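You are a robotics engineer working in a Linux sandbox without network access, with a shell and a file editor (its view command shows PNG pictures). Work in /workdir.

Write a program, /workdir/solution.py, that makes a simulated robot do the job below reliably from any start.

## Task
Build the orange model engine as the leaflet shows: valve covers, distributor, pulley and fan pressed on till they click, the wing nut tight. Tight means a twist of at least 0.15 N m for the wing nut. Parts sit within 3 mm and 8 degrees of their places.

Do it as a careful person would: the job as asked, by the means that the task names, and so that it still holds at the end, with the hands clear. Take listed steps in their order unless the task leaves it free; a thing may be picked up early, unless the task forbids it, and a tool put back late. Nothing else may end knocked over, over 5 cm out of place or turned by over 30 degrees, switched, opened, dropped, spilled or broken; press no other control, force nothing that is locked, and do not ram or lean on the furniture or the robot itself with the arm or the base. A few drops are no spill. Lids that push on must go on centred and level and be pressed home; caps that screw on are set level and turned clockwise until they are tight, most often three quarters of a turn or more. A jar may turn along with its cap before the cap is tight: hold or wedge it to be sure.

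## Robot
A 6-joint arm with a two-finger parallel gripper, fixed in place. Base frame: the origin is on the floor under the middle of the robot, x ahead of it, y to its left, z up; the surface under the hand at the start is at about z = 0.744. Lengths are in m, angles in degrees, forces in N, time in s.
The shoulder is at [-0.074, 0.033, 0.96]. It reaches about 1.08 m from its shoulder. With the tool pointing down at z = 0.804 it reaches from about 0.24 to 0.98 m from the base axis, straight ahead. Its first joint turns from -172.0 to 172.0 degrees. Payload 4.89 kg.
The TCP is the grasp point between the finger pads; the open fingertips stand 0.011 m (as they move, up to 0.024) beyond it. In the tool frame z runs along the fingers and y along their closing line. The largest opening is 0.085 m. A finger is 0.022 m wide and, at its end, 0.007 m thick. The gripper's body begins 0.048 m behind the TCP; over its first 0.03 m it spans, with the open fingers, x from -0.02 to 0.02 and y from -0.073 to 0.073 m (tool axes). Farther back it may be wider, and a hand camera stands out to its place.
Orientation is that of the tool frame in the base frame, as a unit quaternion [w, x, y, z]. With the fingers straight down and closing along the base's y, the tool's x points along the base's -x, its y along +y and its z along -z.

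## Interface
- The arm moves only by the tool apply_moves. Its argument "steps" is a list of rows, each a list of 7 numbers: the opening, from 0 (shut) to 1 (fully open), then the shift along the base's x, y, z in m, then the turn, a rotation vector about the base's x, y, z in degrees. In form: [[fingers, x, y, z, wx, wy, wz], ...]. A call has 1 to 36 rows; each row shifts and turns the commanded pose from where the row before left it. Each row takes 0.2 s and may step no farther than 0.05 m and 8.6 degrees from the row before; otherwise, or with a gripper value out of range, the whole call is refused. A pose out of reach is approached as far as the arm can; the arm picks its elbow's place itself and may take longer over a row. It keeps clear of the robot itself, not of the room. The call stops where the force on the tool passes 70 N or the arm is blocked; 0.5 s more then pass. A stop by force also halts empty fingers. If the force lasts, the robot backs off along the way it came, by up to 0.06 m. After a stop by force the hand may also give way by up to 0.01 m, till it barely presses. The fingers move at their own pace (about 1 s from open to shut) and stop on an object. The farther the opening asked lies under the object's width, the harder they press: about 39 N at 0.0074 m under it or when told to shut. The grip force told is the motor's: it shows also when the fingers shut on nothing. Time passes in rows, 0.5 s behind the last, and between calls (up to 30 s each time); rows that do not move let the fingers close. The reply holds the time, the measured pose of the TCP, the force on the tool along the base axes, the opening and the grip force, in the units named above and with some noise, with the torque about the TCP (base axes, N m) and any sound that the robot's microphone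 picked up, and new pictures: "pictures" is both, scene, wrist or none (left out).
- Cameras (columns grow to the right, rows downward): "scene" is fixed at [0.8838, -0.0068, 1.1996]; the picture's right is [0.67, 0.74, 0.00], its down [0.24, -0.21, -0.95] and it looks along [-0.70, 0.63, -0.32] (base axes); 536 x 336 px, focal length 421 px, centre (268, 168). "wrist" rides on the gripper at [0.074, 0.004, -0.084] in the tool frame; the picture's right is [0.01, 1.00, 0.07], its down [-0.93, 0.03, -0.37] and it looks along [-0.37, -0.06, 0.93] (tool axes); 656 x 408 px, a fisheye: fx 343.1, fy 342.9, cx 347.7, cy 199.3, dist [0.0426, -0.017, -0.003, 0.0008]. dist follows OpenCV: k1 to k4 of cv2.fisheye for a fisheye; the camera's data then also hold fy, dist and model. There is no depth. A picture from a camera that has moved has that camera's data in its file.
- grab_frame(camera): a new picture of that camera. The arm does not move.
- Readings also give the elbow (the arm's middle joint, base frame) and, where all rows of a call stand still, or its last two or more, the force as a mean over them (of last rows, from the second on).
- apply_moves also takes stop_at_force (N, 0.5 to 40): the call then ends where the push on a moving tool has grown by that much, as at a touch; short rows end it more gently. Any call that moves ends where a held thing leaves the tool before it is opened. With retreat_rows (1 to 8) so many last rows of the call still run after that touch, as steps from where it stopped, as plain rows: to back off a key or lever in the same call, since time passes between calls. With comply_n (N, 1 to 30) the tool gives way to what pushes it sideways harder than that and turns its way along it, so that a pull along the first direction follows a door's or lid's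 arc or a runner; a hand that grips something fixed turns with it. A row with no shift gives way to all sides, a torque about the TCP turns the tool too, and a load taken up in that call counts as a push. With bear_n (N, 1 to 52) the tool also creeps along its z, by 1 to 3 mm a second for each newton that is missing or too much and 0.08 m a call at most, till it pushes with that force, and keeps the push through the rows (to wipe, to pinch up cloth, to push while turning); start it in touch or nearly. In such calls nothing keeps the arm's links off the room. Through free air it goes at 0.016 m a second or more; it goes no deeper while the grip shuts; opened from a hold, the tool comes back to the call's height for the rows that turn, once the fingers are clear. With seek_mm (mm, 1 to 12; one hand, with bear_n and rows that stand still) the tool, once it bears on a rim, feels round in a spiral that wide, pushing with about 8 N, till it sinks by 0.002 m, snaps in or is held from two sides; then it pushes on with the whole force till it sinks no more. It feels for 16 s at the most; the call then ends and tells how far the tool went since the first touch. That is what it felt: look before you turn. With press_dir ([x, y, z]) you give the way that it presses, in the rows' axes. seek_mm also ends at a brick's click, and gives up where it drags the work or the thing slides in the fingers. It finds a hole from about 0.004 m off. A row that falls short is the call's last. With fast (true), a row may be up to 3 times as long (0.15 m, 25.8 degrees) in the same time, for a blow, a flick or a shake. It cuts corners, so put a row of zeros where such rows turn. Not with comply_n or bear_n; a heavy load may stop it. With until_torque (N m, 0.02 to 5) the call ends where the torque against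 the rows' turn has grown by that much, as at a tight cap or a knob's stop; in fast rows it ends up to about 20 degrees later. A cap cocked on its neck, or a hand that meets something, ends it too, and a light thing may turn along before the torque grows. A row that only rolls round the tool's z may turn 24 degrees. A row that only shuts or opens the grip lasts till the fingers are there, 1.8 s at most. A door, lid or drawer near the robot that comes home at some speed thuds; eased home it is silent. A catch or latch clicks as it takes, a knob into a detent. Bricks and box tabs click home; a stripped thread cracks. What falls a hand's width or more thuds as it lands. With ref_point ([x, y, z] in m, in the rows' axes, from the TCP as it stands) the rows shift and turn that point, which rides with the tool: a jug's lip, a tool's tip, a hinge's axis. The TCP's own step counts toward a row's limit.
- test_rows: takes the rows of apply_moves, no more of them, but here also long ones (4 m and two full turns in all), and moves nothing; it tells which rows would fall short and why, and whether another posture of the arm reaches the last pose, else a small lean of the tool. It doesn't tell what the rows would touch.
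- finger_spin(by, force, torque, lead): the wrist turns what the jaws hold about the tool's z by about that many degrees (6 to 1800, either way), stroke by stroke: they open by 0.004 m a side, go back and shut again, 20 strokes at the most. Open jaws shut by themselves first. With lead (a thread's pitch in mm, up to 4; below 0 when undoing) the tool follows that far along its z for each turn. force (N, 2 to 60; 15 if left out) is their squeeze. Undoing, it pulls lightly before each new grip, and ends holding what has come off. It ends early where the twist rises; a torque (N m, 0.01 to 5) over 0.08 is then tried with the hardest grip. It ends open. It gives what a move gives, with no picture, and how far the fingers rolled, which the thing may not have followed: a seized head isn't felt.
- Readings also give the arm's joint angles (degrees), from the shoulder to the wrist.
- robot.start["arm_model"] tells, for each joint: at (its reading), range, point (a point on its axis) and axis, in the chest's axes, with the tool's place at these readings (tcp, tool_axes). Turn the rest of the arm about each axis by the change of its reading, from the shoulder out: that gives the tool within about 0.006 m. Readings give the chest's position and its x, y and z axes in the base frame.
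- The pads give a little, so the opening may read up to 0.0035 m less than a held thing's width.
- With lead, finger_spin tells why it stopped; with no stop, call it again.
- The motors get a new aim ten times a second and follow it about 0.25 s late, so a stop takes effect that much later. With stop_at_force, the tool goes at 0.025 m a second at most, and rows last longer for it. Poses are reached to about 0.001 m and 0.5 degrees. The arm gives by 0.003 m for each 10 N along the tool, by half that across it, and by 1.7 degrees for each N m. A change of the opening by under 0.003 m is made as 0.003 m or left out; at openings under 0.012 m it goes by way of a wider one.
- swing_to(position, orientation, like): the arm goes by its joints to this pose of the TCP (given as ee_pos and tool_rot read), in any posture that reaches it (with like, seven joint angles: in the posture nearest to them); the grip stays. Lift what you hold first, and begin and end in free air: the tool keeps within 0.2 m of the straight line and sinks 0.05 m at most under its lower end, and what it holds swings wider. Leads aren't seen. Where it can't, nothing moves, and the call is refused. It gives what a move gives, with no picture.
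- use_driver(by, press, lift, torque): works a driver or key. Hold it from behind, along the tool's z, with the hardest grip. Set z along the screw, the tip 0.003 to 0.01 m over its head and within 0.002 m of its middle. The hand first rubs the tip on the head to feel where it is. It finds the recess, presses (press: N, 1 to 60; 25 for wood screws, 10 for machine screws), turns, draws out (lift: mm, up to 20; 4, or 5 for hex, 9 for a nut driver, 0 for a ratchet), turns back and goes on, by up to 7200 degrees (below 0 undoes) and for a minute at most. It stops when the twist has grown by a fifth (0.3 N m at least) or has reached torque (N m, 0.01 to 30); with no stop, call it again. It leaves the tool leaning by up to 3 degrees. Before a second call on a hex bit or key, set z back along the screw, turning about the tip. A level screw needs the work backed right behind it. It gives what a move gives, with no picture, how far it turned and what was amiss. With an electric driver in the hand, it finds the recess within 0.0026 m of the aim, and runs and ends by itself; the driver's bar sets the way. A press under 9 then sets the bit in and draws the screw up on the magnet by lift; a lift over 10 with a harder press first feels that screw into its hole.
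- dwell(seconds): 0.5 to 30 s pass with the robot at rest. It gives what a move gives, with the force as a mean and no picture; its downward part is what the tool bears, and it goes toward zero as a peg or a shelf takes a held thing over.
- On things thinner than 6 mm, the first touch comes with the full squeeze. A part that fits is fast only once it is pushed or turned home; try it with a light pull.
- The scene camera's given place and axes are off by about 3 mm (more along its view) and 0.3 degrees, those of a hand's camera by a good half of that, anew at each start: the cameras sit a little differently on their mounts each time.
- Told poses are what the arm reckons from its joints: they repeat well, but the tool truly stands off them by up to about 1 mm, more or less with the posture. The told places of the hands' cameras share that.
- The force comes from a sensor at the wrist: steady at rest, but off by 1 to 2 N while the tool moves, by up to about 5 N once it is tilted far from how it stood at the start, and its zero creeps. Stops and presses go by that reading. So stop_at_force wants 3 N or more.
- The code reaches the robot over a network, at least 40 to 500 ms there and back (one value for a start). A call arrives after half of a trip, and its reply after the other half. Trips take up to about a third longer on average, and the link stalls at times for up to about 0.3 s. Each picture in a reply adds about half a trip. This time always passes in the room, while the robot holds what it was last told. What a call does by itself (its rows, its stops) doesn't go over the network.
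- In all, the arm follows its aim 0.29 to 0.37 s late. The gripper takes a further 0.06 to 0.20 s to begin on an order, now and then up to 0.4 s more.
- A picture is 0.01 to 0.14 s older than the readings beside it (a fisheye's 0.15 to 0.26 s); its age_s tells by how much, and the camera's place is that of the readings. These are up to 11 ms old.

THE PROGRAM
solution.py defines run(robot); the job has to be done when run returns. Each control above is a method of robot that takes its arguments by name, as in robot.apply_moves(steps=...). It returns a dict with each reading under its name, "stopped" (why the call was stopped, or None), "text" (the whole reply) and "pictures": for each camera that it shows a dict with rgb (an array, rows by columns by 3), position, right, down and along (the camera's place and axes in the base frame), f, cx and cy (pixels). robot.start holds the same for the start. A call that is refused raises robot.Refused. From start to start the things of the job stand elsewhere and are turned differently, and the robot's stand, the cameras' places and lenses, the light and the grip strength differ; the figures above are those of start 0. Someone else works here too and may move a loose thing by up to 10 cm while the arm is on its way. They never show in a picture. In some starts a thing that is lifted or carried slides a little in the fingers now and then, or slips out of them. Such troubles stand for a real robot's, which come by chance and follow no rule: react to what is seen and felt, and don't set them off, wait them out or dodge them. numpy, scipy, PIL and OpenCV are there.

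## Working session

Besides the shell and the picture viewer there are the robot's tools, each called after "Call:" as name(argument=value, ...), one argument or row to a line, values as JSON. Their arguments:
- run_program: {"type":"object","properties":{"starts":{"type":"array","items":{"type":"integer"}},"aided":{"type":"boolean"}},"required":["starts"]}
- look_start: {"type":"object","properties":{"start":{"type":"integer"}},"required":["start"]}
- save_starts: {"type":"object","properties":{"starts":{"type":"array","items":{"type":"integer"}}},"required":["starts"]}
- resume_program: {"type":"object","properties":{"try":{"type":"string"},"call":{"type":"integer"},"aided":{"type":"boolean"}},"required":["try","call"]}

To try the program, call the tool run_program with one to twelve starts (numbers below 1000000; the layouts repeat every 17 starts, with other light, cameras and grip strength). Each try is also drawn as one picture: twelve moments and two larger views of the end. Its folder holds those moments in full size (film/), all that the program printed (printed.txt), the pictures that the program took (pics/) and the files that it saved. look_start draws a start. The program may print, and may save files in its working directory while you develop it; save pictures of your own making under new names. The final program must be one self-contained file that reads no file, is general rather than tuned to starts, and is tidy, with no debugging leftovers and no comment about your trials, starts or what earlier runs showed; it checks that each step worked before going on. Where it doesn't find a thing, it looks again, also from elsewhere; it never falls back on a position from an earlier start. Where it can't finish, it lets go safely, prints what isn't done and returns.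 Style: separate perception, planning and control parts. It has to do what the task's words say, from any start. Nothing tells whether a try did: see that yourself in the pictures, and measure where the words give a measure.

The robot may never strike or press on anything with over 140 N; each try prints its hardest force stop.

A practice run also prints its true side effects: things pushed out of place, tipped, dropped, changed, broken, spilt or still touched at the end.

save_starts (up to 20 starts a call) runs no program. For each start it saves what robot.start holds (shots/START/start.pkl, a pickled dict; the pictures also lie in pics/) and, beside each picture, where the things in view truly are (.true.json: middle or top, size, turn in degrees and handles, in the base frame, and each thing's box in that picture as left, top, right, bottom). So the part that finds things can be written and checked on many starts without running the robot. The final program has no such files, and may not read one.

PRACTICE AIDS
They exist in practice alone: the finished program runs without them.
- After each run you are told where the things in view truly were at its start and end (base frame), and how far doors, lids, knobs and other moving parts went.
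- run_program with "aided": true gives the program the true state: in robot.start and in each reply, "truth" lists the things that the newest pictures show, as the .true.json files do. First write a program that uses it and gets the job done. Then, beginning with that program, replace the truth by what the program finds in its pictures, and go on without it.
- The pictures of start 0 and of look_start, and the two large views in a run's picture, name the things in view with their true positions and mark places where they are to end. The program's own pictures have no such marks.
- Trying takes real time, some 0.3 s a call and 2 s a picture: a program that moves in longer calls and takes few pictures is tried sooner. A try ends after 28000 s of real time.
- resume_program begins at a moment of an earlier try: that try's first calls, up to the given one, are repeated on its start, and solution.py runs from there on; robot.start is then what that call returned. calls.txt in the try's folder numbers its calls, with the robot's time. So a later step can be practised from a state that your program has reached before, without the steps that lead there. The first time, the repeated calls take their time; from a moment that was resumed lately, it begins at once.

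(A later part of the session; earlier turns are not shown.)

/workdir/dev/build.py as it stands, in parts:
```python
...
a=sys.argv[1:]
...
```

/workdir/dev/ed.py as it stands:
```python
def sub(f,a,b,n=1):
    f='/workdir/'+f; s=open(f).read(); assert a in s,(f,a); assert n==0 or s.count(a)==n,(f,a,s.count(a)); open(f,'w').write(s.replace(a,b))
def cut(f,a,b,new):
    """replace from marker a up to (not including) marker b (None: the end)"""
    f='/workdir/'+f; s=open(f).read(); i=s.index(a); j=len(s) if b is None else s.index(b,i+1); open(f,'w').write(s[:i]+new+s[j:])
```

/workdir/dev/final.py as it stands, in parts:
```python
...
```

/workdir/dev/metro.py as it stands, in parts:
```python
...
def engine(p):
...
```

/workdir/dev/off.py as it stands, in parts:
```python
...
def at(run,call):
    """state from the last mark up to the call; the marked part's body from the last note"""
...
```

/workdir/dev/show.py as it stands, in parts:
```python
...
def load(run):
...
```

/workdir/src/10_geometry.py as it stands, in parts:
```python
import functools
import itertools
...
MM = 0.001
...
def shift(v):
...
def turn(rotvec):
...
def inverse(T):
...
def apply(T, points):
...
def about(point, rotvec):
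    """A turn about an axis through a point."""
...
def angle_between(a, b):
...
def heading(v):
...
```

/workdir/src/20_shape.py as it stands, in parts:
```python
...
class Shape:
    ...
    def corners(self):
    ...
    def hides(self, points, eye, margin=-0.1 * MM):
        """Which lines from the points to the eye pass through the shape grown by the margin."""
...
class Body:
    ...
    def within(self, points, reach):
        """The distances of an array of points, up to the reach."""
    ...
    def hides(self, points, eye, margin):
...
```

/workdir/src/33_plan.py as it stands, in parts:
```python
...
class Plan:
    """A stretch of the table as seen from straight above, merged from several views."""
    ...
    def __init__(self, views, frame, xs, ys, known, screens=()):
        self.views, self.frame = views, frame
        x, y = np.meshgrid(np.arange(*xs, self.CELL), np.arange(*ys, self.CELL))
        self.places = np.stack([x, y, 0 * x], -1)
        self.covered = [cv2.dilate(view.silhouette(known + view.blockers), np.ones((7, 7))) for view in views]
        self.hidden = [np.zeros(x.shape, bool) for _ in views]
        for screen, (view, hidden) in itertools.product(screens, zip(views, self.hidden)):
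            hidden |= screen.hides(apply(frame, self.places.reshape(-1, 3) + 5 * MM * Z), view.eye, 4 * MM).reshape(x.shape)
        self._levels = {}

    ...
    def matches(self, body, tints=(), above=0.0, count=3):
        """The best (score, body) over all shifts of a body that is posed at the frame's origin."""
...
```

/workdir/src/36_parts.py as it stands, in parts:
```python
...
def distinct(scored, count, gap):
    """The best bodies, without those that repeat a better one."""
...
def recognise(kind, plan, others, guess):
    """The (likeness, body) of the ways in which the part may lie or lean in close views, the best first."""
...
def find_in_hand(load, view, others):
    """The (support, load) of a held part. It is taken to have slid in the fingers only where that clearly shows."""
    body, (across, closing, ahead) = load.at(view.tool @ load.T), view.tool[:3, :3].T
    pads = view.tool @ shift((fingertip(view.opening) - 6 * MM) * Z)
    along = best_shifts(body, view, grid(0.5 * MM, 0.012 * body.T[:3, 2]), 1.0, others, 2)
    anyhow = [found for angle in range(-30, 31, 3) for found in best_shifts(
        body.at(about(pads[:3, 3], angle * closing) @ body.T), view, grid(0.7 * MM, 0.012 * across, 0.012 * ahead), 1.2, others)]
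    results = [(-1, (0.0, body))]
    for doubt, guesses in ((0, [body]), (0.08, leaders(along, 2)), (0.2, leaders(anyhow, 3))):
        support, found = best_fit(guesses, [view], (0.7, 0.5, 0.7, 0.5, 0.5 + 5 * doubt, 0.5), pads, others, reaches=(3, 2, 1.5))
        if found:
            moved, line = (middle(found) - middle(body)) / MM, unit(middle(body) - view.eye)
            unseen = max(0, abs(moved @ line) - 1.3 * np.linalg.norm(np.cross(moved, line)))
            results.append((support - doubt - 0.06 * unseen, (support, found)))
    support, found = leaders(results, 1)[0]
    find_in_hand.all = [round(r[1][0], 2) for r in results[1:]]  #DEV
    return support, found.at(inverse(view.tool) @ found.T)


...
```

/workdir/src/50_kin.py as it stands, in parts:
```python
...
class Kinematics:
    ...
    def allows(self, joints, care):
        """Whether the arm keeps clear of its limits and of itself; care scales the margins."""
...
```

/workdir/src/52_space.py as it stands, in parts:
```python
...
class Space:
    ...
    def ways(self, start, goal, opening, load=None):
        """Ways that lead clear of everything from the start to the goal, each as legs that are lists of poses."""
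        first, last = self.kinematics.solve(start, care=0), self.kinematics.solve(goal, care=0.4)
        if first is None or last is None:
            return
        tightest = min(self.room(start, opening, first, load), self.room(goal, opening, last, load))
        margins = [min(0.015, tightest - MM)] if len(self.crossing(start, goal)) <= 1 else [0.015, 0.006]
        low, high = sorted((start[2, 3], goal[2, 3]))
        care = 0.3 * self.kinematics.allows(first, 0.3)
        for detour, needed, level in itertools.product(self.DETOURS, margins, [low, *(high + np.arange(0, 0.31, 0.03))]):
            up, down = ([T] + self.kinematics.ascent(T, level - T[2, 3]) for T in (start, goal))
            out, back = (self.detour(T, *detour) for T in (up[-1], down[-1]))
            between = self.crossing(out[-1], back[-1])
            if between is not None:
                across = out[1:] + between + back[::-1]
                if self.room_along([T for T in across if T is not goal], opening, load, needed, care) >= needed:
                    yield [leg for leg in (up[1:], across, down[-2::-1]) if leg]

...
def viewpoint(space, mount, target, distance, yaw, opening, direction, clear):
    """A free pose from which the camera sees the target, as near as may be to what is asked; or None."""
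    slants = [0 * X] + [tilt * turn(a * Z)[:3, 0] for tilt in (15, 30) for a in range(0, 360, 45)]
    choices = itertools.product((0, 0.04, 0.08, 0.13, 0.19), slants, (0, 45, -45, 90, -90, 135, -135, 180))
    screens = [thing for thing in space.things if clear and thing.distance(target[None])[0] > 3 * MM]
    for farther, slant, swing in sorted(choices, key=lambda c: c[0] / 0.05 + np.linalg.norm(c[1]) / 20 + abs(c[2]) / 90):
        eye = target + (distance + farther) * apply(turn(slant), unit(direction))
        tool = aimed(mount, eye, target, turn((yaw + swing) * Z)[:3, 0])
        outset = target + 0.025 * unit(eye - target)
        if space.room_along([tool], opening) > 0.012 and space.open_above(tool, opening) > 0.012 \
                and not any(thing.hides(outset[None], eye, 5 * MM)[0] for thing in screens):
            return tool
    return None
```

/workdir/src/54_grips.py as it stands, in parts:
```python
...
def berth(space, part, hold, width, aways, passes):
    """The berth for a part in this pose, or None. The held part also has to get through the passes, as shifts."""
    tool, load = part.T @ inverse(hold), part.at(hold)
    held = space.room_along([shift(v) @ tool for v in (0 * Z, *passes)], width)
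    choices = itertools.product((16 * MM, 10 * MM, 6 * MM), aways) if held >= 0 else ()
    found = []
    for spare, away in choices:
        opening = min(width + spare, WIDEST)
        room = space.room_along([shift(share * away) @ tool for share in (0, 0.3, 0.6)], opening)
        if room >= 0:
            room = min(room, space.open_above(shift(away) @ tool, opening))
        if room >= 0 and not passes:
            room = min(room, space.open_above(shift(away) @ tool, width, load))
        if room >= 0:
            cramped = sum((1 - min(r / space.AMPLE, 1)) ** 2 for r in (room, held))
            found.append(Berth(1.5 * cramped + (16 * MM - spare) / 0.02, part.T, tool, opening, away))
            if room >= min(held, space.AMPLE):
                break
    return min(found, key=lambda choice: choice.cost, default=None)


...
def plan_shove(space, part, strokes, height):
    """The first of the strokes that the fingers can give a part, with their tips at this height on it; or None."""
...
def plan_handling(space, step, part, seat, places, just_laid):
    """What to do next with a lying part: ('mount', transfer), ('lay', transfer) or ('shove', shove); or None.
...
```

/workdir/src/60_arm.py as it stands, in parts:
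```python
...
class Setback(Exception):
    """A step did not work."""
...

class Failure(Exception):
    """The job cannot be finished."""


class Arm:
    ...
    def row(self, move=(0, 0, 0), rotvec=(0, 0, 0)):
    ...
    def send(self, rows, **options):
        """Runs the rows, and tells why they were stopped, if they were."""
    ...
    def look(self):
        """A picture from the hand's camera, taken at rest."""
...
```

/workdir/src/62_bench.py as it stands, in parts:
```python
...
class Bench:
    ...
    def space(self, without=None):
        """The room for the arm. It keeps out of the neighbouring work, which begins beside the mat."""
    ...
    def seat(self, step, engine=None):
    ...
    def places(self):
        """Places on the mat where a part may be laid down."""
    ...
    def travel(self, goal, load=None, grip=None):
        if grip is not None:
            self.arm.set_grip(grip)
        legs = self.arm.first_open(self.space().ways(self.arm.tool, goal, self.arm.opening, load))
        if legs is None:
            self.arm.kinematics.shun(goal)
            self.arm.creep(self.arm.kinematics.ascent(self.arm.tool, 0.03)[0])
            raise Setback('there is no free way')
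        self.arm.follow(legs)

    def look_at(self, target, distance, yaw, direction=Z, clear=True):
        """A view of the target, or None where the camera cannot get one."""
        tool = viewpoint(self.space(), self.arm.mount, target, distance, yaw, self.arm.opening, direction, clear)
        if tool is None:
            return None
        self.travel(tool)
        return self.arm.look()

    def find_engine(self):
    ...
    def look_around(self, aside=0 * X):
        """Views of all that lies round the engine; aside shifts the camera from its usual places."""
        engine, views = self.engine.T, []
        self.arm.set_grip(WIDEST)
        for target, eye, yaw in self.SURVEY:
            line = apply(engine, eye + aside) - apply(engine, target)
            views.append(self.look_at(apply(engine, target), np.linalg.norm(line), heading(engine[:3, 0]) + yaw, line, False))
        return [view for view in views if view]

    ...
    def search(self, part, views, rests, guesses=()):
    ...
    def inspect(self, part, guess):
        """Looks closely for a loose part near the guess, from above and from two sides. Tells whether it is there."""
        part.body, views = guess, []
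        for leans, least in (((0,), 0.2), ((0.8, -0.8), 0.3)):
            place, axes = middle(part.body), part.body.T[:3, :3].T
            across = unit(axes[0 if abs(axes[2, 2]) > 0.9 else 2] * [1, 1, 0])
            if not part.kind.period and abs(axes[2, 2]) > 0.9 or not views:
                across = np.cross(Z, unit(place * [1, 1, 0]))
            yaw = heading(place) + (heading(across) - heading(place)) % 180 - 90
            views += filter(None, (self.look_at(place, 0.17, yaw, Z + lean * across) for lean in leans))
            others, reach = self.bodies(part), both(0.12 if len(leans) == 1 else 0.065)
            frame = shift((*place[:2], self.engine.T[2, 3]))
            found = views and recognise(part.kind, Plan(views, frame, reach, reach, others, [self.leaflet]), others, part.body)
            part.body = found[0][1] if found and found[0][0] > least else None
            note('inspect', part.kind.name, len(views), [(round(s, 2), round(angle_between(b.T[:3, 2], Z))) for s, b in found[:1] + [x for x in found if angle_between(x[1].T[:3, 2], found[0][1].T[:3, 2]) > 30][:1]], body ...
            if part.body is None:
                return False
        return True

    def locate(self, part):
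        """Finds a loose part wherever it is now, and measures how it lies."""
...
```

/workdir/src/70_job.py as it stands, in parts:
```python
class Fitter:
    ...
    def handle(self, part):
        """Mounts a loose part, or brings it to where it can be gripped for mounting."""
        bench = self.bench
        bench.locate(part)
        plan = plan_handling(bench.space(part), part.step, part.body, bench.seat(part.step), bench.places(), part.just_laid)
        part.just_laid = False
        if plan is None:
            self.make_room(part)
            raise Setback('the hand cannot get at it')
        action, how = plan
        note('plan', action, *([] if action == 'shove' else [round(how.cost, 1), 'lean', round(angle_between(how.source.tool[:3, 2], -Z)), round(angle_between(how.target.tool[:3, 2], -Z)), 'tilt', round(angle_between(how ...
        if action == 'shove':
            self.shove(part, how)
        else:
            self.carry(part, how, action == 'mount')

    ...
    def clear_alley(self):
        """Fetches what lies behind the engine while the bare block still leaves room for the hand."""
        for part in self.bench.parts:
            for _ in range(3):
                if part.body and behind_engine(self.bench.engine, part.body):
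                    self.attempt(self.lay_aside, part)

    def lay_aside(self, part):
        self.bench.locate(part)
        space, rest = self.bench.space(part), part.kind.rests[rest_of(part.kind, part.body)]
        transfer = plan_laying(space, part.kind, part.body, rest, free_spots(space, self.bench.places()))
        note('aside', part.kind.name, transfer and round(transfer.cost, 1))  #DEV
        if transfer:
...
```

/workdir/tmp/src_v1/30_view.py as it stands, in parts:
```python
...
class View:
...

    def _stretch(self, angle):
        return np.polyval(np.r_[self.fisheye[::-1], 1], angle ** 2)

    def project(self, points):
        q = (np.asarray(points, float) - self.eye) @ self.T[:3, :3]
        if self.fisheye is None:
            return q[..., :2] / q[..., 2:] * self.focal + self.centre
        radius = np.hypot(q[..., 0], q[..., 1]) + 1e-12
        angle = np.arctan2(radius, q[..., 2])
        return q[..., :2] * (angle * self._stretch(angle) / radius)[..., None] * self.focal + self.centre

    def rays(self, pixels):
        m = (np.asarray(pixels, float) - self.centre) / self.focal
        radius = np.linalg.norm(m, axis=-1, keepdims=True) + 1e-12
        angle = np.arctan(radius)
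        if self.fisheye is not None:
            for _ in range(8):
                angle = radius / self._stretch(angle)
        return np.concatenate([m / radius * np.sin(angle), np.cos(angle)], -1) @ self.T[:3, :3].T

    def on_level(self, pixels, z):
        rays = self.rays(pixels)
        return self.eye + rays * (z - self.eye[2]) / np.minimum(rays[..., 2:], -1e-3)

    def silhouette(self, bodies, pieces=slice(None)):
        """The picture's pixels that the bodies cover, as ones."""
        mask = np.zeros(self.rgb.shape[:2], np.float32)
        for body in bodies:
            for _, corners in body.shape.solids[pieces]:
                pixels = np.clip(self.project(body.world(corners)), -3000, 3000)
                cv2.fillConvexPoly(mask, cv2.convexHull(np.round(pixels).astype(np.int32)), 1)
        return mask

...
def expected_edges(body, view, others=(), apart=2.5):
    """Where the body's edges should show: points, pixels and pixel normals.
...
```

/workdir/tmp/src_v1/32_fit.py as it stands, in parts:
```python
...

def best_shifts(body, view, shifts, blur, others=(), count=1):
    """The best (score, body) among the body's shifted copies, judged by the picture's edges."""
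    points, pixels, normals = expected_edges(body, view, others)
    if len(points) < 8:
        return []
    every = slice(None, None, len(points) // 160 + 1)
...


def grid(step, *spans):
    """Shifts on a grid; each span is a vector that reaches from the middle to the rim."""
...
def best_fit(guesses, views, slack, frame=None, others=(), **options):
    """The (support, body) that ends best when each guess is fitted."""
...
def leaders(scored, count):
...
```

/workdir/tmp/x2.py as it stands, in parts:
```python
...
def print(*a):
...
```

```bash
cd /workdir && python dev/final.py '02[78]*' ; for r in runs/027_start{35,36,55,39,42} runs/028*; do echo "$r pecks $(grep -c peck $r/notes.txt) | $(grep -E ' push ' $r/notes.txt | awk '{printf "%s/%s ",$4,substr($5,1,1)}') | $(grep twist $r/notes.txt | tail -1| cut -c1-60)"; done; grep -h seated runs/02[78]*/notes.txt | awk '{print}' | python -c "
import sys,re
for l in sys.stdin:
    m=re.search(r'seated (.*) (True|False) ([\d.]+)',l)
    if m.group(2)=='False' or float(m.group(3))<0.4: print(l[:110].rstrip())
" | head -40
```

```text
start35 man[-0.4 0.5 1.1] dis[-0.6 0.6 0.4] cov[-1.1 0.6 0.6] cov[-0.5 -0.5 1. ] pul[-0.7 0.4 0.1] fan[-0.4 1. -0.7] car[-0.4 0.5 0.6] cle[-0.9 1.4 0.3] nut[-0.4 0.5 0.6]
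start36 man[0.3 0.7 1.9] dis[0.1 1.4 1.6] cov[-0.7 1.3 1.5] cov[-1.1 -0.9 1.2] pul[-0.1 1.4 -0.5] fan[-0.1 1.1 -0.8] car[1.1 1.3 1.8] cle[0.5 2.1 1.8] nut[0.3 0.7 1.7]
start39 man[ 0.3 -0.1 -0.2] dis[ 0.2 0.5 -0.2] cov[0.1 0.3 0.3] cov[-0.4 0.5 -0.2] pul[-0.1 -0.7 0.6] fan[ 0.6 -0.3 0.2] car[ 0.3 -0.1 -0.4] cle[ 0.3 -0.1 -0.4] nut[ 0.3 -0.1 0.2]
start42 man[ 0. -0. 0.7] dis[-0.4 -0.3 0.3] cov[-0. 0. 0.5] cov[-0.1 0.1 0.4] pul[-0.2 -0. 0.3] fan[ 0. 0.7 -0.1] car[ 0. -0. 0.7] cle[ 0. -0. 0.2] nut[ 0. -0. 0.]
start47 man[0.2 0.1 0.5] dis[ 0.1 -0.2 0.3] cov[ 0.5 -0.4 0.5] cov[-0.7 0.3 -0.5] pul- fan- car- cle- nut-
start55 man[-0.6 0.4 -0.1] dis[-0.4 0.6 0.7] cov[-1. 0.4 -0. ] cov[ 0. -0.2 0.8] pul[-0.7 0.1 0.2] fan[-0.6 0.1 0.1] car[-0.6 0.4 -0.1] cle[0.4 0.2 0. ] nut[-0.6 0.4 -0. ]
start44 man[-0.2 0.6 0.4] dis[-0.4 0.3 -0.1] cov[ 0.1 -0.3 0.3] cov[-0.2 0.4 0. ] pul[0.1 0.1 0.5] fan[ 0.2 0.6 -0. ] car[0.8 0.8 0.3] cle[ 0.1 -0.4 0.5] nut[ 0.1 -0.4 0.3]
start45 man[0.6 0.2 1. ] dis[-0.1 0.9 0.8] cov[-0.1 0.3 0.8] cov[-0.6 -0.7 0.4] pul[0.5 0.8 0.5] fan[0. 1. 0.4] car[-0.2 -0.4 1.2] cle[-0. 1. 0.4] nut[0.6 0.2 0.5]
start47 man[ 0.8 -0.6 0.3] dis[-0. -0.2 0.1] cov[ 0.6 -0.3 0.3] cov[-0.5 0.3 -0.6] pul[ 0.4 -0. 0.5] fan[ 0.1 -0.4 0.3] car[ 0.8 -0.6 -0.1] cle[ 0.1 0.1 -0.2] nut[0.1 0.1 0.2]
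start50 man[-0.1 0.4 1.6] dis[0. 0.7 1. ] cov[-1. 0.5 1.1] cov[-1. -0.9 1.1] pul[ 0.3 0.9 -0.4] fan[ 0.6 1.1 -0.5] car[0.7 1.1 1.3] cle[0.7 1.1 0.4] nut[0.7 1.1 1. ]
runs/027_start35 pecks 29 | 26/T 23/T 24/T 28/T 20/T  | 577 twist 0.35 0.01 12.4 None
runs/027_start36 pecks 14 | 23/T 20/T 15/T 27/T 22/T  | 449 twist 0.35 -0.01 13.2 None
runs/027_start55 pecks 10 | 20/T 21/T 16/T 27/T 30/F 31/T  | 509 twist 0.34 0.04 13.2 None
runs/027_start39 pecks 13 | 15/T 24/T 13/T 26/F 34/T 19/T  | 405 twist 0.35 0.04 12.8 None
runs/027_start42 pecks 9 | 22/T 22/T 24/T 17/T 28/T  | 482 twist 0.32 -0.01 12.2 None
runs/028_start44 pecks 11 | 11/T 26/T 18/T 22/T 21/T  | 511 twist 0.34 0.04 12.4 None
runs/028_start45 pecks 9 | 18/T 18/T 21/T 29/T 22/T  | 453 twist 0.37 0.03 13.3 None
runs/028_start47 pecks 10 | 19/T 27/T 26/T 22/T 22/T  | 650 twist 0.35 0.03 11.8 None
runs/028_start50 pecks 10 | 25/T 14/T 28/T 28/T 21/T  | 443 twist 0.38 0.02 12.4 None
452 seated wing nut True 0.35 [-0.1  0.1 -0.3] [ -0.6  -0.4 108.3] err[-0.7 -0.2 -2. ]
94 seated distributor True 0.39 [ 0.1 -0.1  0. ] [ 0.5 -0.5 -0. ] err[-0.6 -0.6  0.2]
213 seated pulley False 0.7 [0.3 1.  6.5] [-0.5  0.5 -0.1] err[-2.7 -3.7  1.7]
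327 seated fan False 0.69 [-0.2 -0.2  4.3] [-51.4 -15.   -1.3] err[-1.9 -0.3  0.1]
326 seated pulley False 0.06 [-0.6 -0.4  2.7] [-0.3 -0.3 -0.6] err[36.2 17.3 40.6] TILT20
329 seated pulley False 0.07 [ 0.1  0.1 -0.5] [ 0.  -0.   0.3] err[37.9 14.5 41.1] TILT20
329 seated pulley False 0.07 [ 0.1  0.1 -0.5] [ 0.  -0.   0.3] err[37.9 14.5 41.1] TILT20
```

```bash
cd /workdir && python dev/build.py final && cat > dev/lint.py <<'EOF'
import ast,re,collections
s=open('/workdir/solution.py').read(); t=ast.parse(s)
loads=collections.Counter()
for n in ast.walk(t):
    if isinstance(n,ast.Name) and isinstance(n.ctx,ast.Load): loads[n.id]+=1
    if isinstance(n,ast.Attribute) and isinstance(n.ctx,ast.Load): loads['.'+n.attr]+=1
for n in t.body:
    names=[]
    if isinstance(n,(ast.FunctionDef,ast.ClassDef)): names=[n.name]
    if isinstance(n,ast.Assign): names=[x.id for tg in n.targets for x in ast.walk(tg) if isinstance(x,ast.Name)]
    if isinstance(n,(ast.Import,ast.ImportFrom)): names=[a.asname or a.name for a in n.names]
    for x in names:
        if not loads[x] and x!='run': print('unused',x)
    if isinstance(n,ast.ClassDef):
        for m in n.body:
            x=m.name if isinstance(m,ast.FunctionDef) else m.target.id if isinstance(m,ast.AnnAssign) else m.targets[0].id if isinstance(m,ast.Assign) else None
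            if x and not x.startswith('__') and not loads['.'+x]: print('unused',n.name,x)
for n in ast.walk(t):
    if isinstance(n,ast.Attribute) and isinstance(n.ctx,ast.Store) and not loads['.'+n.attr]: print('unread attr',n.attr,n.lineno)
    if isinstance(n,ast.FunctionDef):
        used={x.id for x in ast.walk(n) if isinstance(x,ast.Name) and isinstance(x.ctx,ast.Load)}
        st={x.id for x in ast.walk(n) if isinstance(x,ast.Name) and isinstance(x.ctx,ast.Store)}|{a.arg for a in n.args.args}
        for x in st-used-{'_','self'}: print('unused local',n.name,x)
import builtins
defined={x.id for x in ast.walk(t) if isinstance(x,ast.Name) and isinstance(x.ctx,ast.Store)}|{x.arg for x in ast.walk(t) if isinstance(x,ast.arg)}|{x.name for x in ast.walk(t) if isinstance(x,(ast.FunctionDef,ast.ClassDef,ast.ExceptHandler))}|{a.asname or a.name for a in ast.walk(t) if isinstance(a,ast.alias)}|set(dir(builtins))
print('undefined',[k for k in loads if k[0]!='.' and loads[k] and k not in defined])
for i,l in enumerate(s.splitlines(),1):
    if len(l)>120: print(i,len(l),l.strip()[:150])
print([l for l in s.splitlines() if re.search(r'DEV|note\(|mark\(|truth|open\(',l)])
EOF
python dev/lint.py
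```

```text
2108 lines
unused View on_level
unused local best_shifts pixels
unused local from_table T
unused local __init__ hidden
undefined []
747 124 hidden |= screen.hides(apply(frame, self.places.reshape(-1, 3) + 5 * MM * Z), view.eye, 4 * MM).reshape(x.shape)
953 123 guesses += distinct([match for yaw in yaws for match in plan.matches(body.at(turn(yaw * Z) @ body.T), kind.tints)],
986 129 body.at(about(pads[:3, 3], angle * closing) @ body.T), view, grid(0.7 * MM, 0.012 * across, 0.012 * ahead), 1.2, others)]
989 129 support, found = best_fit(guesses, [view], (0.7, 0.5, 0.7, 0.5, 0.5 + 5 * doubt, 0.5), pads, others, reaches=(3, 2, 1.5))
1126 121 fits[fits] = (thing.within(corners, 1 * MM).min(1) >= 1 * MM) & (corners[..., 2].min(1) > self.table)
1148 121 for detour, needed, level in itertools.product(self.DETOURS, margins, [low, *(high + np.arange(0, 0.31, 0.03))]):
1194 121 for farther, slant, swing in sorted(choices, key=lambda c: c[0] / 0.05 + np.linalg.norm(c[1]) / 20 + abs(c[2]) / 90):
1416 121 for place in leaders([pair for pair in zip(rooms, places) if pair[0] > min(rooms.max() - 0.012, 0.05)], len(places)):
1476 126 shove = plan_shove(space, part, [0.012 * turn((heading(part.T[:3, 2]) + a) * Z)[:3, 0] for a in (0, 20, -20)], 0.0105)
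1506 125 choices.append((min(room / space.AMPLE, 1) - lean / 30 - 3 * abs(rotation[:, 1] @ axis) - abs(tool[2, 1]), tool))
1631 129 self.send([self.row(self.tool[:3, :3] @ (self.GIVE * ((self.force - idle) @ self.tool[:3, :3])))] + [self.row()] * 3)
1741 126 views.append(self.look_at(apply(engine, target), np.linalg.norm(line), heading(engine[:3, 0]) + yaw, line, False))
1780 127 found = views and recognise(part.kind, Plan(views, frame, reach, reach, others, [self.leaflet]), others, part.body)
1795 121 if any(self.inspect(part, guess) for guess in distinct(self.search(part, around, part.kind.rests), 3, 0.03)):
1800 122 """A part counts as mounted only if it is seen on its pegs; to be fixed without a click it has to be seen home."""
1806 128 views += filter(None, [self.arm.look() if side is None else self.look_at(place, 0.17, heading(-side), side, False)])
1853 124 plan = plan_handling(bench.space(part), part.step, part.body, bench.seat(part.step), bench.places(), part.just_laid)
2017 123 """Feels the held part onto its pegs, and then home: a push fit by force, a loose fit by feeling for its dowels."""
2073 122 poses = [shift(-(sunk + s * sinking) * Z) @ about(centre, -(angle + s * degrees) * Z) @ start for s in shares]
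['    def first_open(self, ways):', '        legs = self.arm.first_open(self.space().ways(self.arm.tool, goal, self.arm.opening, load))', '            legs = arm.first_open(overhead.ways(arm.tool, tool, arm.opening))']
```

```bash
cd /workdir && python - <<'EOF'
exec(open('/workdir/dev/ed.py').read())
cut('src/30_view.py','    def on_level(','    def silhouette(','')
sub('src/32_fit.py' if 'def best_shifts' in open('/workdir/src/32_fit.py').read() else 'src/30_view.py','''    points, pixels, normals = expected_edges(body, view, others)
    if len(points) < 8:''','''    points, _, normals = expected_edges(body, view, others)
    if len(points) < 8:''')
sub('src/33_plan.py','''        for screen, (view, hidden) in itertools.product(screens, zip(views, self.hidden)):
            hidden |= screen.hides(apply(frame, self.places.reshape(-1, 3) + 5 * MM * Z), view.eye, 4 * MM).reshape(x.shape)
''','''        points = apply(frame, self.places.reshape(-1, 3) + 5 * MM * Z)
        for screen, (view, hidden) in itertools.product(screens, zip(views, self.hidden)):
            hidden |= screen.hides(points, view.eye, 4 * MM).reshape(x.shape)
''')
sub('src/36_parts.py','''        guesses += distinct([match for yaw in yaws for match in plan.matches(body.at(turn(yaw * Z) @ body.T), kind.tints)],
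                            count, 0.008)
''','''        matches = [match for yaw in yaws for match in plan.matches(body.at(turn(yaw * Z) @ body.T), kind.tints)]
        guesses += distinct(matches, count, 0.008)
''')
sub('src/36_parts.py','''    anyhow = [found for angle in range(-30, 31, 3) for found in best_shifts(
        body.at(about(pads[:3, 3], angle * closing) @ body.T), view, grid(0.7 * MM, 0.012 * across, 0.012 * ahead), 1.2, others)]
''','''    swung = [body.at(about(pads[:3, 3], angle * closing) @ body.T) for angle in range(-30, 31, 3)]
    slides = grid(0.7 * MM, 0.012 * across, 0.012 * ahead)
    anyhow = [found for guess in swung for found in best_shifts(guess, view, slides, 1.2, others)]
''')
sub('src/36_parts.py','''        support, found = best_fit(guesses, [view], (0.7, 0.5, 0.7, 0.5, 0.5 + 5 * doubt, 0.5), pads, others, reaches=(3, 2, 1.5))
''','''        slack = (0.7, 0.5, 0.7, 0.5, 0.5 + 5 * doubt, 0.5)
        support, found = best_fit(guesses, [view], slack, pads, others, reaches=(3, 2, 1.5))
''')
sub('src/52_space.py','''                    fits[fits] = (thing.within(corners, 1 * MM).min(1) >= 1 * MM) & (corners[..., 2].min(1) > self.table)
''','''                    clear = thing.within(corners, 1 * MM).min(1) >= 1 * MM
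                    fits[fits] = clear & (corners[..., 2].min(1) > self.table)
''')
sub('src/52_space.py','''        care = 0.3 * self.kinematics.allows(first, 0.3)
        for detour, needed, level in itertools.product(self.DETOURS, margins, [low, *(high + np.arange(0, 0.31, 0.03))]):
''','''        levels = [low, *(high + np.arange(0, 0.31, 0.03))]
        care = 0.3 * self.kinematics.allows(first, 0.3)
        for detour, needed, level in itertools.product(self.DETOURS, margins, levels):
''')
sub('src/52_space.py','''    choices = itertools.product((0, 0.04, 0.08, 0.13, 0.19), slants, (0, 45, -45, 90, -90, 135, -135, 180))
''','''    choices = sorted(itertools.product((0, 0.04, 0.08, 0.13, 0.19), slants, (0, 45, -45, 90, -90, 135, -135, 180)),
                     key=lambda choice: choice[0] / 0.05 + np.linalg.norm(choice[1]) / 20 + abs(choice[2]) / 90)
''')
sub('src/52_space.py','''in sorted(choices, key=lambda c: c[0] / 0.05 + np.linalg.norm(c[1]) / 20 + abs(c[2]) / 90):''','in choices:')
sub('src/54_grips.py','''    for place in leaders([pair for pair in zip(rooms, places) if pair[0] > min(rooms.max() - 0.012, 0.05)], len(places)):
''','''    enough = min(rooms.max() - 0.012, 0.05)
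    for place in leaders([pair for pair in zip(rooms, places) if pair[0] > enough], len(places)):
''')
sub('src/54_grips.py','''        shove = plan_shove(space, part, [0.012 * turn((heading(part.T[:3, 2]) + a) * Z)[:3, 0] for a in (0, 20, -20)], 0.0105)
''','''        strokes = [0.012 * turn((heading(part.T[:3, 2]) + a) * Z)[:3, 0] for a in (0, 20, -20)]
        shove = plan_shove(space, part, strokes, 10.5 * MM)
''')
sub('src/54_grips.py','''            choices.append((min(room / space.AMPLE, 1) - lean / 30 - 3 * abs(rotation[:, 1] @ axis) - abs(tool[2, 1]), tool))
''','''            askew = lean / 30 + 3 * abs(rotation[:, 1] @ axis) + abs(tool[2, 1])
            choices.append((min(room / space.AMPLE, 1) - askew, tool))
''')
sub('src/60_arm.py','''            self.send([self.row(self.tool[:3, :3] @ (self.GIVE * ((self.force - idle) @ self.tool[:3, :3])))] + [self.row()] * 3)
''','''            axes = self.tool[:3, :3]
            self.send([self.row(axes @ (self.GIVE * ((self.force - idle) @ axes)))] + [self.row()] * 3)
''')
sub('src/60_arm.py','''class Failure(Exception):''','''class NoWay(Setback):
    """The hand cannot get to where it was to go."""


class Failure(Exception):''')
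sub('src/62_bench.py',"raise Setback('there is no free way')","raise NoWay('there is no free way')")
sub('src/62_bench.py','''        tool = viewpoint(self.space(), self.arm.mount, target, distance, yaw, self.arm.opening, direction, clear)
        if tool is None:
            return None
        self.travel(tool)
        return self.arm.look()
''','''        for _ in range(3):
            tool = viewpoint(self.space(), self.arm.mount, target, distance, yaw, self.arm.opening, direction, clear)
            if tool is None:
                break
            with contextlib.suppress(NoWay):
                self.travel(tool)
                return self.arm.look()
        return None
''')
sub('src/10_geometry.py','import functools','import contextlib\nimport functools')
sub('src/62_bench.py','''            line = apply(engine, eye + aside) - apply(engine, target)
            views.append(self.look_at(apply(engine, target), np.linalg.norm(line), heading(engine[:3, 0]) + yaw, line, False))
''','''            place = apply(engine, target)
            line = apply(engine, eye + aside) - place
            views.append(self.look_at(place, np.linalg.norm(line), heading(engine[:3, 0]) + yaw, line, False))
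''')
sub('src/62_bench.py','''            frame = shift((*place[:2], self.engine.T[2, 3]))
            found = views and recognise(part.kind, Plan(views, frame, reach, reach, others, [self.leaflet]), others, part.body)
''','''            plan = Plan(views, shift((*place[:2], self.engine.T[2, 3])), reach, reach, others, [self.leaflet])
            found = views and recognise(part.kind, plan, others, part.body)
''')
sub('src/62_bench.py','''            if any(self.inspect(part, guess) for guess in distinct(self.search(part, around, part.kind.rests), 3, 0.03)):
''','''            guesses = distinct(self.search(part, around, part.kind.rests), 3, 0.03)
            if any(self.inspect(part, guess) for guess in guesses):
''')
sub('src/62_bench.py','''"""A part counts as mounted only if it is seen on its pegs; to be fixed without a click it has to be seen home."""''','''"""A part is mounted only if it is seen on its pegs; to be fixed without a click it has to be seen home."""''')
sub('src/62_bench.py','''            views += filter(None, [self.arm.look() if side is None else self.look_at(place, 0.17, heading(-side), side, False)])
''','''            view = self.arm.look() if side is None else self.look_at(place, 0.17, heading(-side), side, False)
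            views += filter(None, [view])
''')
sub('src/70_job.py','''        bench = self.bench
        bench.locate(part)
        plan = plan_handling(bench.space(part), part.step, part.body, bench.seat(part.step), bench.places(), part.just_laid)
''','''        bench, step = self.bench, part.step
        bench.locate(part)
        plan = plan_handling(bench.space(part), step, part.body, bench.seat(step), bench.places(), part.just_laid)
''')
sub('src/70_job.py','''"""Feels the held part onto its pegs, and then home: a push fit by force, a loose fit by feeling for its dowels."""''','''"""Feels the held part onto its pegs, then pushes a push fit home or feels a loose fit onto its dowels."""''')
sub('src/70_job.py','''            poses = [shift(-(sunk + s * sinking) * Z) @ about(centre, -(angle + s * degrees) * Z) @ start for s in shares]
''','''            poses = [shift(-(sunk + share * sinking) * Z) @ about(centre, -(angle + share * degrees) * Z) @ start
                     for share in shares]
''')
EOF
python dev/build.py final && python dev/lint.py
cat > tmp/o6.py <<'EOF'
exec(open('/workdir/dev/off.py').read())
import os
for r in sorted(glob.glob('/workdir/runs/*')):
    if int(r.split('/')[-1][:3]) not in (18,19,26,27,28) or not os.path.exists(r+'/dev.pkl'): continue
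    D=pickle.load(open(r+'/dev.pkl','rb')); L={e['call']:e for e in D['log']}
    if not D['marks']: continue
    E=D['marks'][0]['engine'][2]
    for i,n in enumerate(D['notes']):
        if 'slipped' in n['text']:
            e=next(L[c] for c in range(n['call'],0,-1) if 'left the tool' in str(L[c].get('stopped')) or c<n['call']-8 and 'ee_pos' in L[c])
            nx=[m for m in D['notes'][i:] if 'plan' in m['text'] or 'inspect' in m['text']]
            k=next((j for j,m in enumerate(nx) if 'plan' in m['text']),0)
            b=nx[k-1]['body'] if k else None
            print(r[14:],n['text'].split()[0],n['text'].split()[2],'at',np.round(1000*apply(inverse(E),e['ee_pos'])),'lands',b and np.round(1000*apply(inverse(E),b[1][:3,3])),b and round(angle_between(b[1][:3,2],Z)))
EOF
python tmp/o6.py
```

```text
2126 lines
unused View rays
unused local from_table T
unused local __init__ hidden
undefined []
['    def first_open(self, ways):', '        legs = self.arm.first_open(self.space().ways(self.arm.tool, goal, self.arm.opening, load))', '            legs = arm.first_open(overhead.ways(arm.tool, tool, arm.opening))']
018_start5 722 wing at [179. -80.  61.] lands [180. -80.  -0.] 0
018_start8 35 intake at [-53. -26. 236.] lands [-125.    1.   22.] 146
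018_start8 311 carburetor at [208.   2.  65.] lands [209.   1.  -0.] 1
018_start8 329 carburetor at [200.   2. 236.] lands [218.   2.  -0.] 0
018_start8 695 wing at [179. -40.  62.] lands [179. -40.   0.] 0
019_start10 605 fan at [-153.  -51.  105.] lands [-203.   -3.   25.] 180
019_start10 794 air at [114.  -5. 229.] lands [223. -45.   0.] 0
019_start11 263 valve at [173. -24. 266.] lands [239. -41.  17.] 179
019_start12 241 valve at [-161.  -20.   62.] lands [-156.  -27.   -1.] 1
019_start12 545 carburetor at [-120.  -78.  258.] lands [-152.  -97.   -0.] 0
019_start12 561 carburetor at [-152.  -97.   65.] lands [-153.  -99.   -0.] 0
019_start12 603 air at [-179.  -12.  240.] lands [-112.  -56.   -0.] 1
019_start12 620 air at [-121.  -60.   66.] lands [-119.  -46.   -0.] 2
019_start13 123 distributor at [-134.  -17.  155.] lands [-124.  -63.    7.] 87
019_start13 141 distributor at [ 121. -125.  125.] lands [  99. -113.   31.] 180
019_start16 149 valve at [121.  90.  61.] lands [108.  42.  -0.] 1
019_start7 431 pulley at [ -0. -99.  69.] lands [  8. -89.  -0.] 1
019_start7 588 carburetor at [-145.   18.  189.] lands [-78. -62.  28.] 165
026_start14 157 valve at [ 61.  -8. 220.] lands [141.  -4.   1.] 0
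026_start14 385 carburetor at [-162.    2.  230.] lands [-179.   -1.    0.] 1
026_start15 268 carburetor at [-179. -121.  206.] lands [-176. -114.   15.] 91
026_start3 162 valve at [142.  42. 175.] lands [127.  49.   1.] 1
026_start3 370 carburetor at [ 66. -20. 233.] lands [ 84. -32.  -0.] 1
027_start35 357 carburetor at [203. -34. 209.] lands [ 109. -100.    0.] 1
027_start35 378 carburetor at [108. -99.  66.] lands [123. -88.   0.] 1
027_start35 401 carburetor at [114. -81. 242.] lands [125. -86.  -0.] 1
027_start42 296 carburetor at [208.   3. 205.] lands [183. -47.  14.] 91
027_start47 272 pulley at [ 121. -120.   61.] lands [ 117. -122.    0.] 0
028_start47 128 distributor at [-123.  -66.  180.] lands [-251.  -58.   33.] 180
028_start47 329 pulley at [ -5. -83.  65.] lands [ 37. -73.   4.] 14
028_start47 497 carburetor at [205. -42.  65.] lands [208. -47.  -0.] 0
```

```bash
cd /workdir && grep -l "rays\|on_level" dev/*.py | tr '\n' ' '; python - <<'EOF'
exec(open('/workdir/dev/ed.py').read())
cut('src/30_view.py','    def rays(','    def silhouette(','')
cut('src/30_view.py','    def _stretch(','    def project(','')
sub('src/30_view.py','''        return q[..., :2] * (angle * self._stretch(angle) / radius)[..., None] * self.focal + self.centre
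''','''        stretch = np.polyval(np.r_[self.fisheye[::-1], 1], angle ** 2)
        return q[..., :2] * (angle * stretch / radius)[..., None] * self.focal + self.centre
''')
EOF
python dev/build.py final && python dev/lint.py && cp solution.py tmp/final_v1.py
```

```text
2115 lines
unused local from_table T
unused local __init__ hidden
undefined []
['    def first_open(self, ways):', '        legs = self.arm.first_open(self.space().ways(self.arm.tool, goal, self.arm.opening, load))', '            legs = arm.first_open(overhead.ways(arm.tool, tool, arm.opening))']
```

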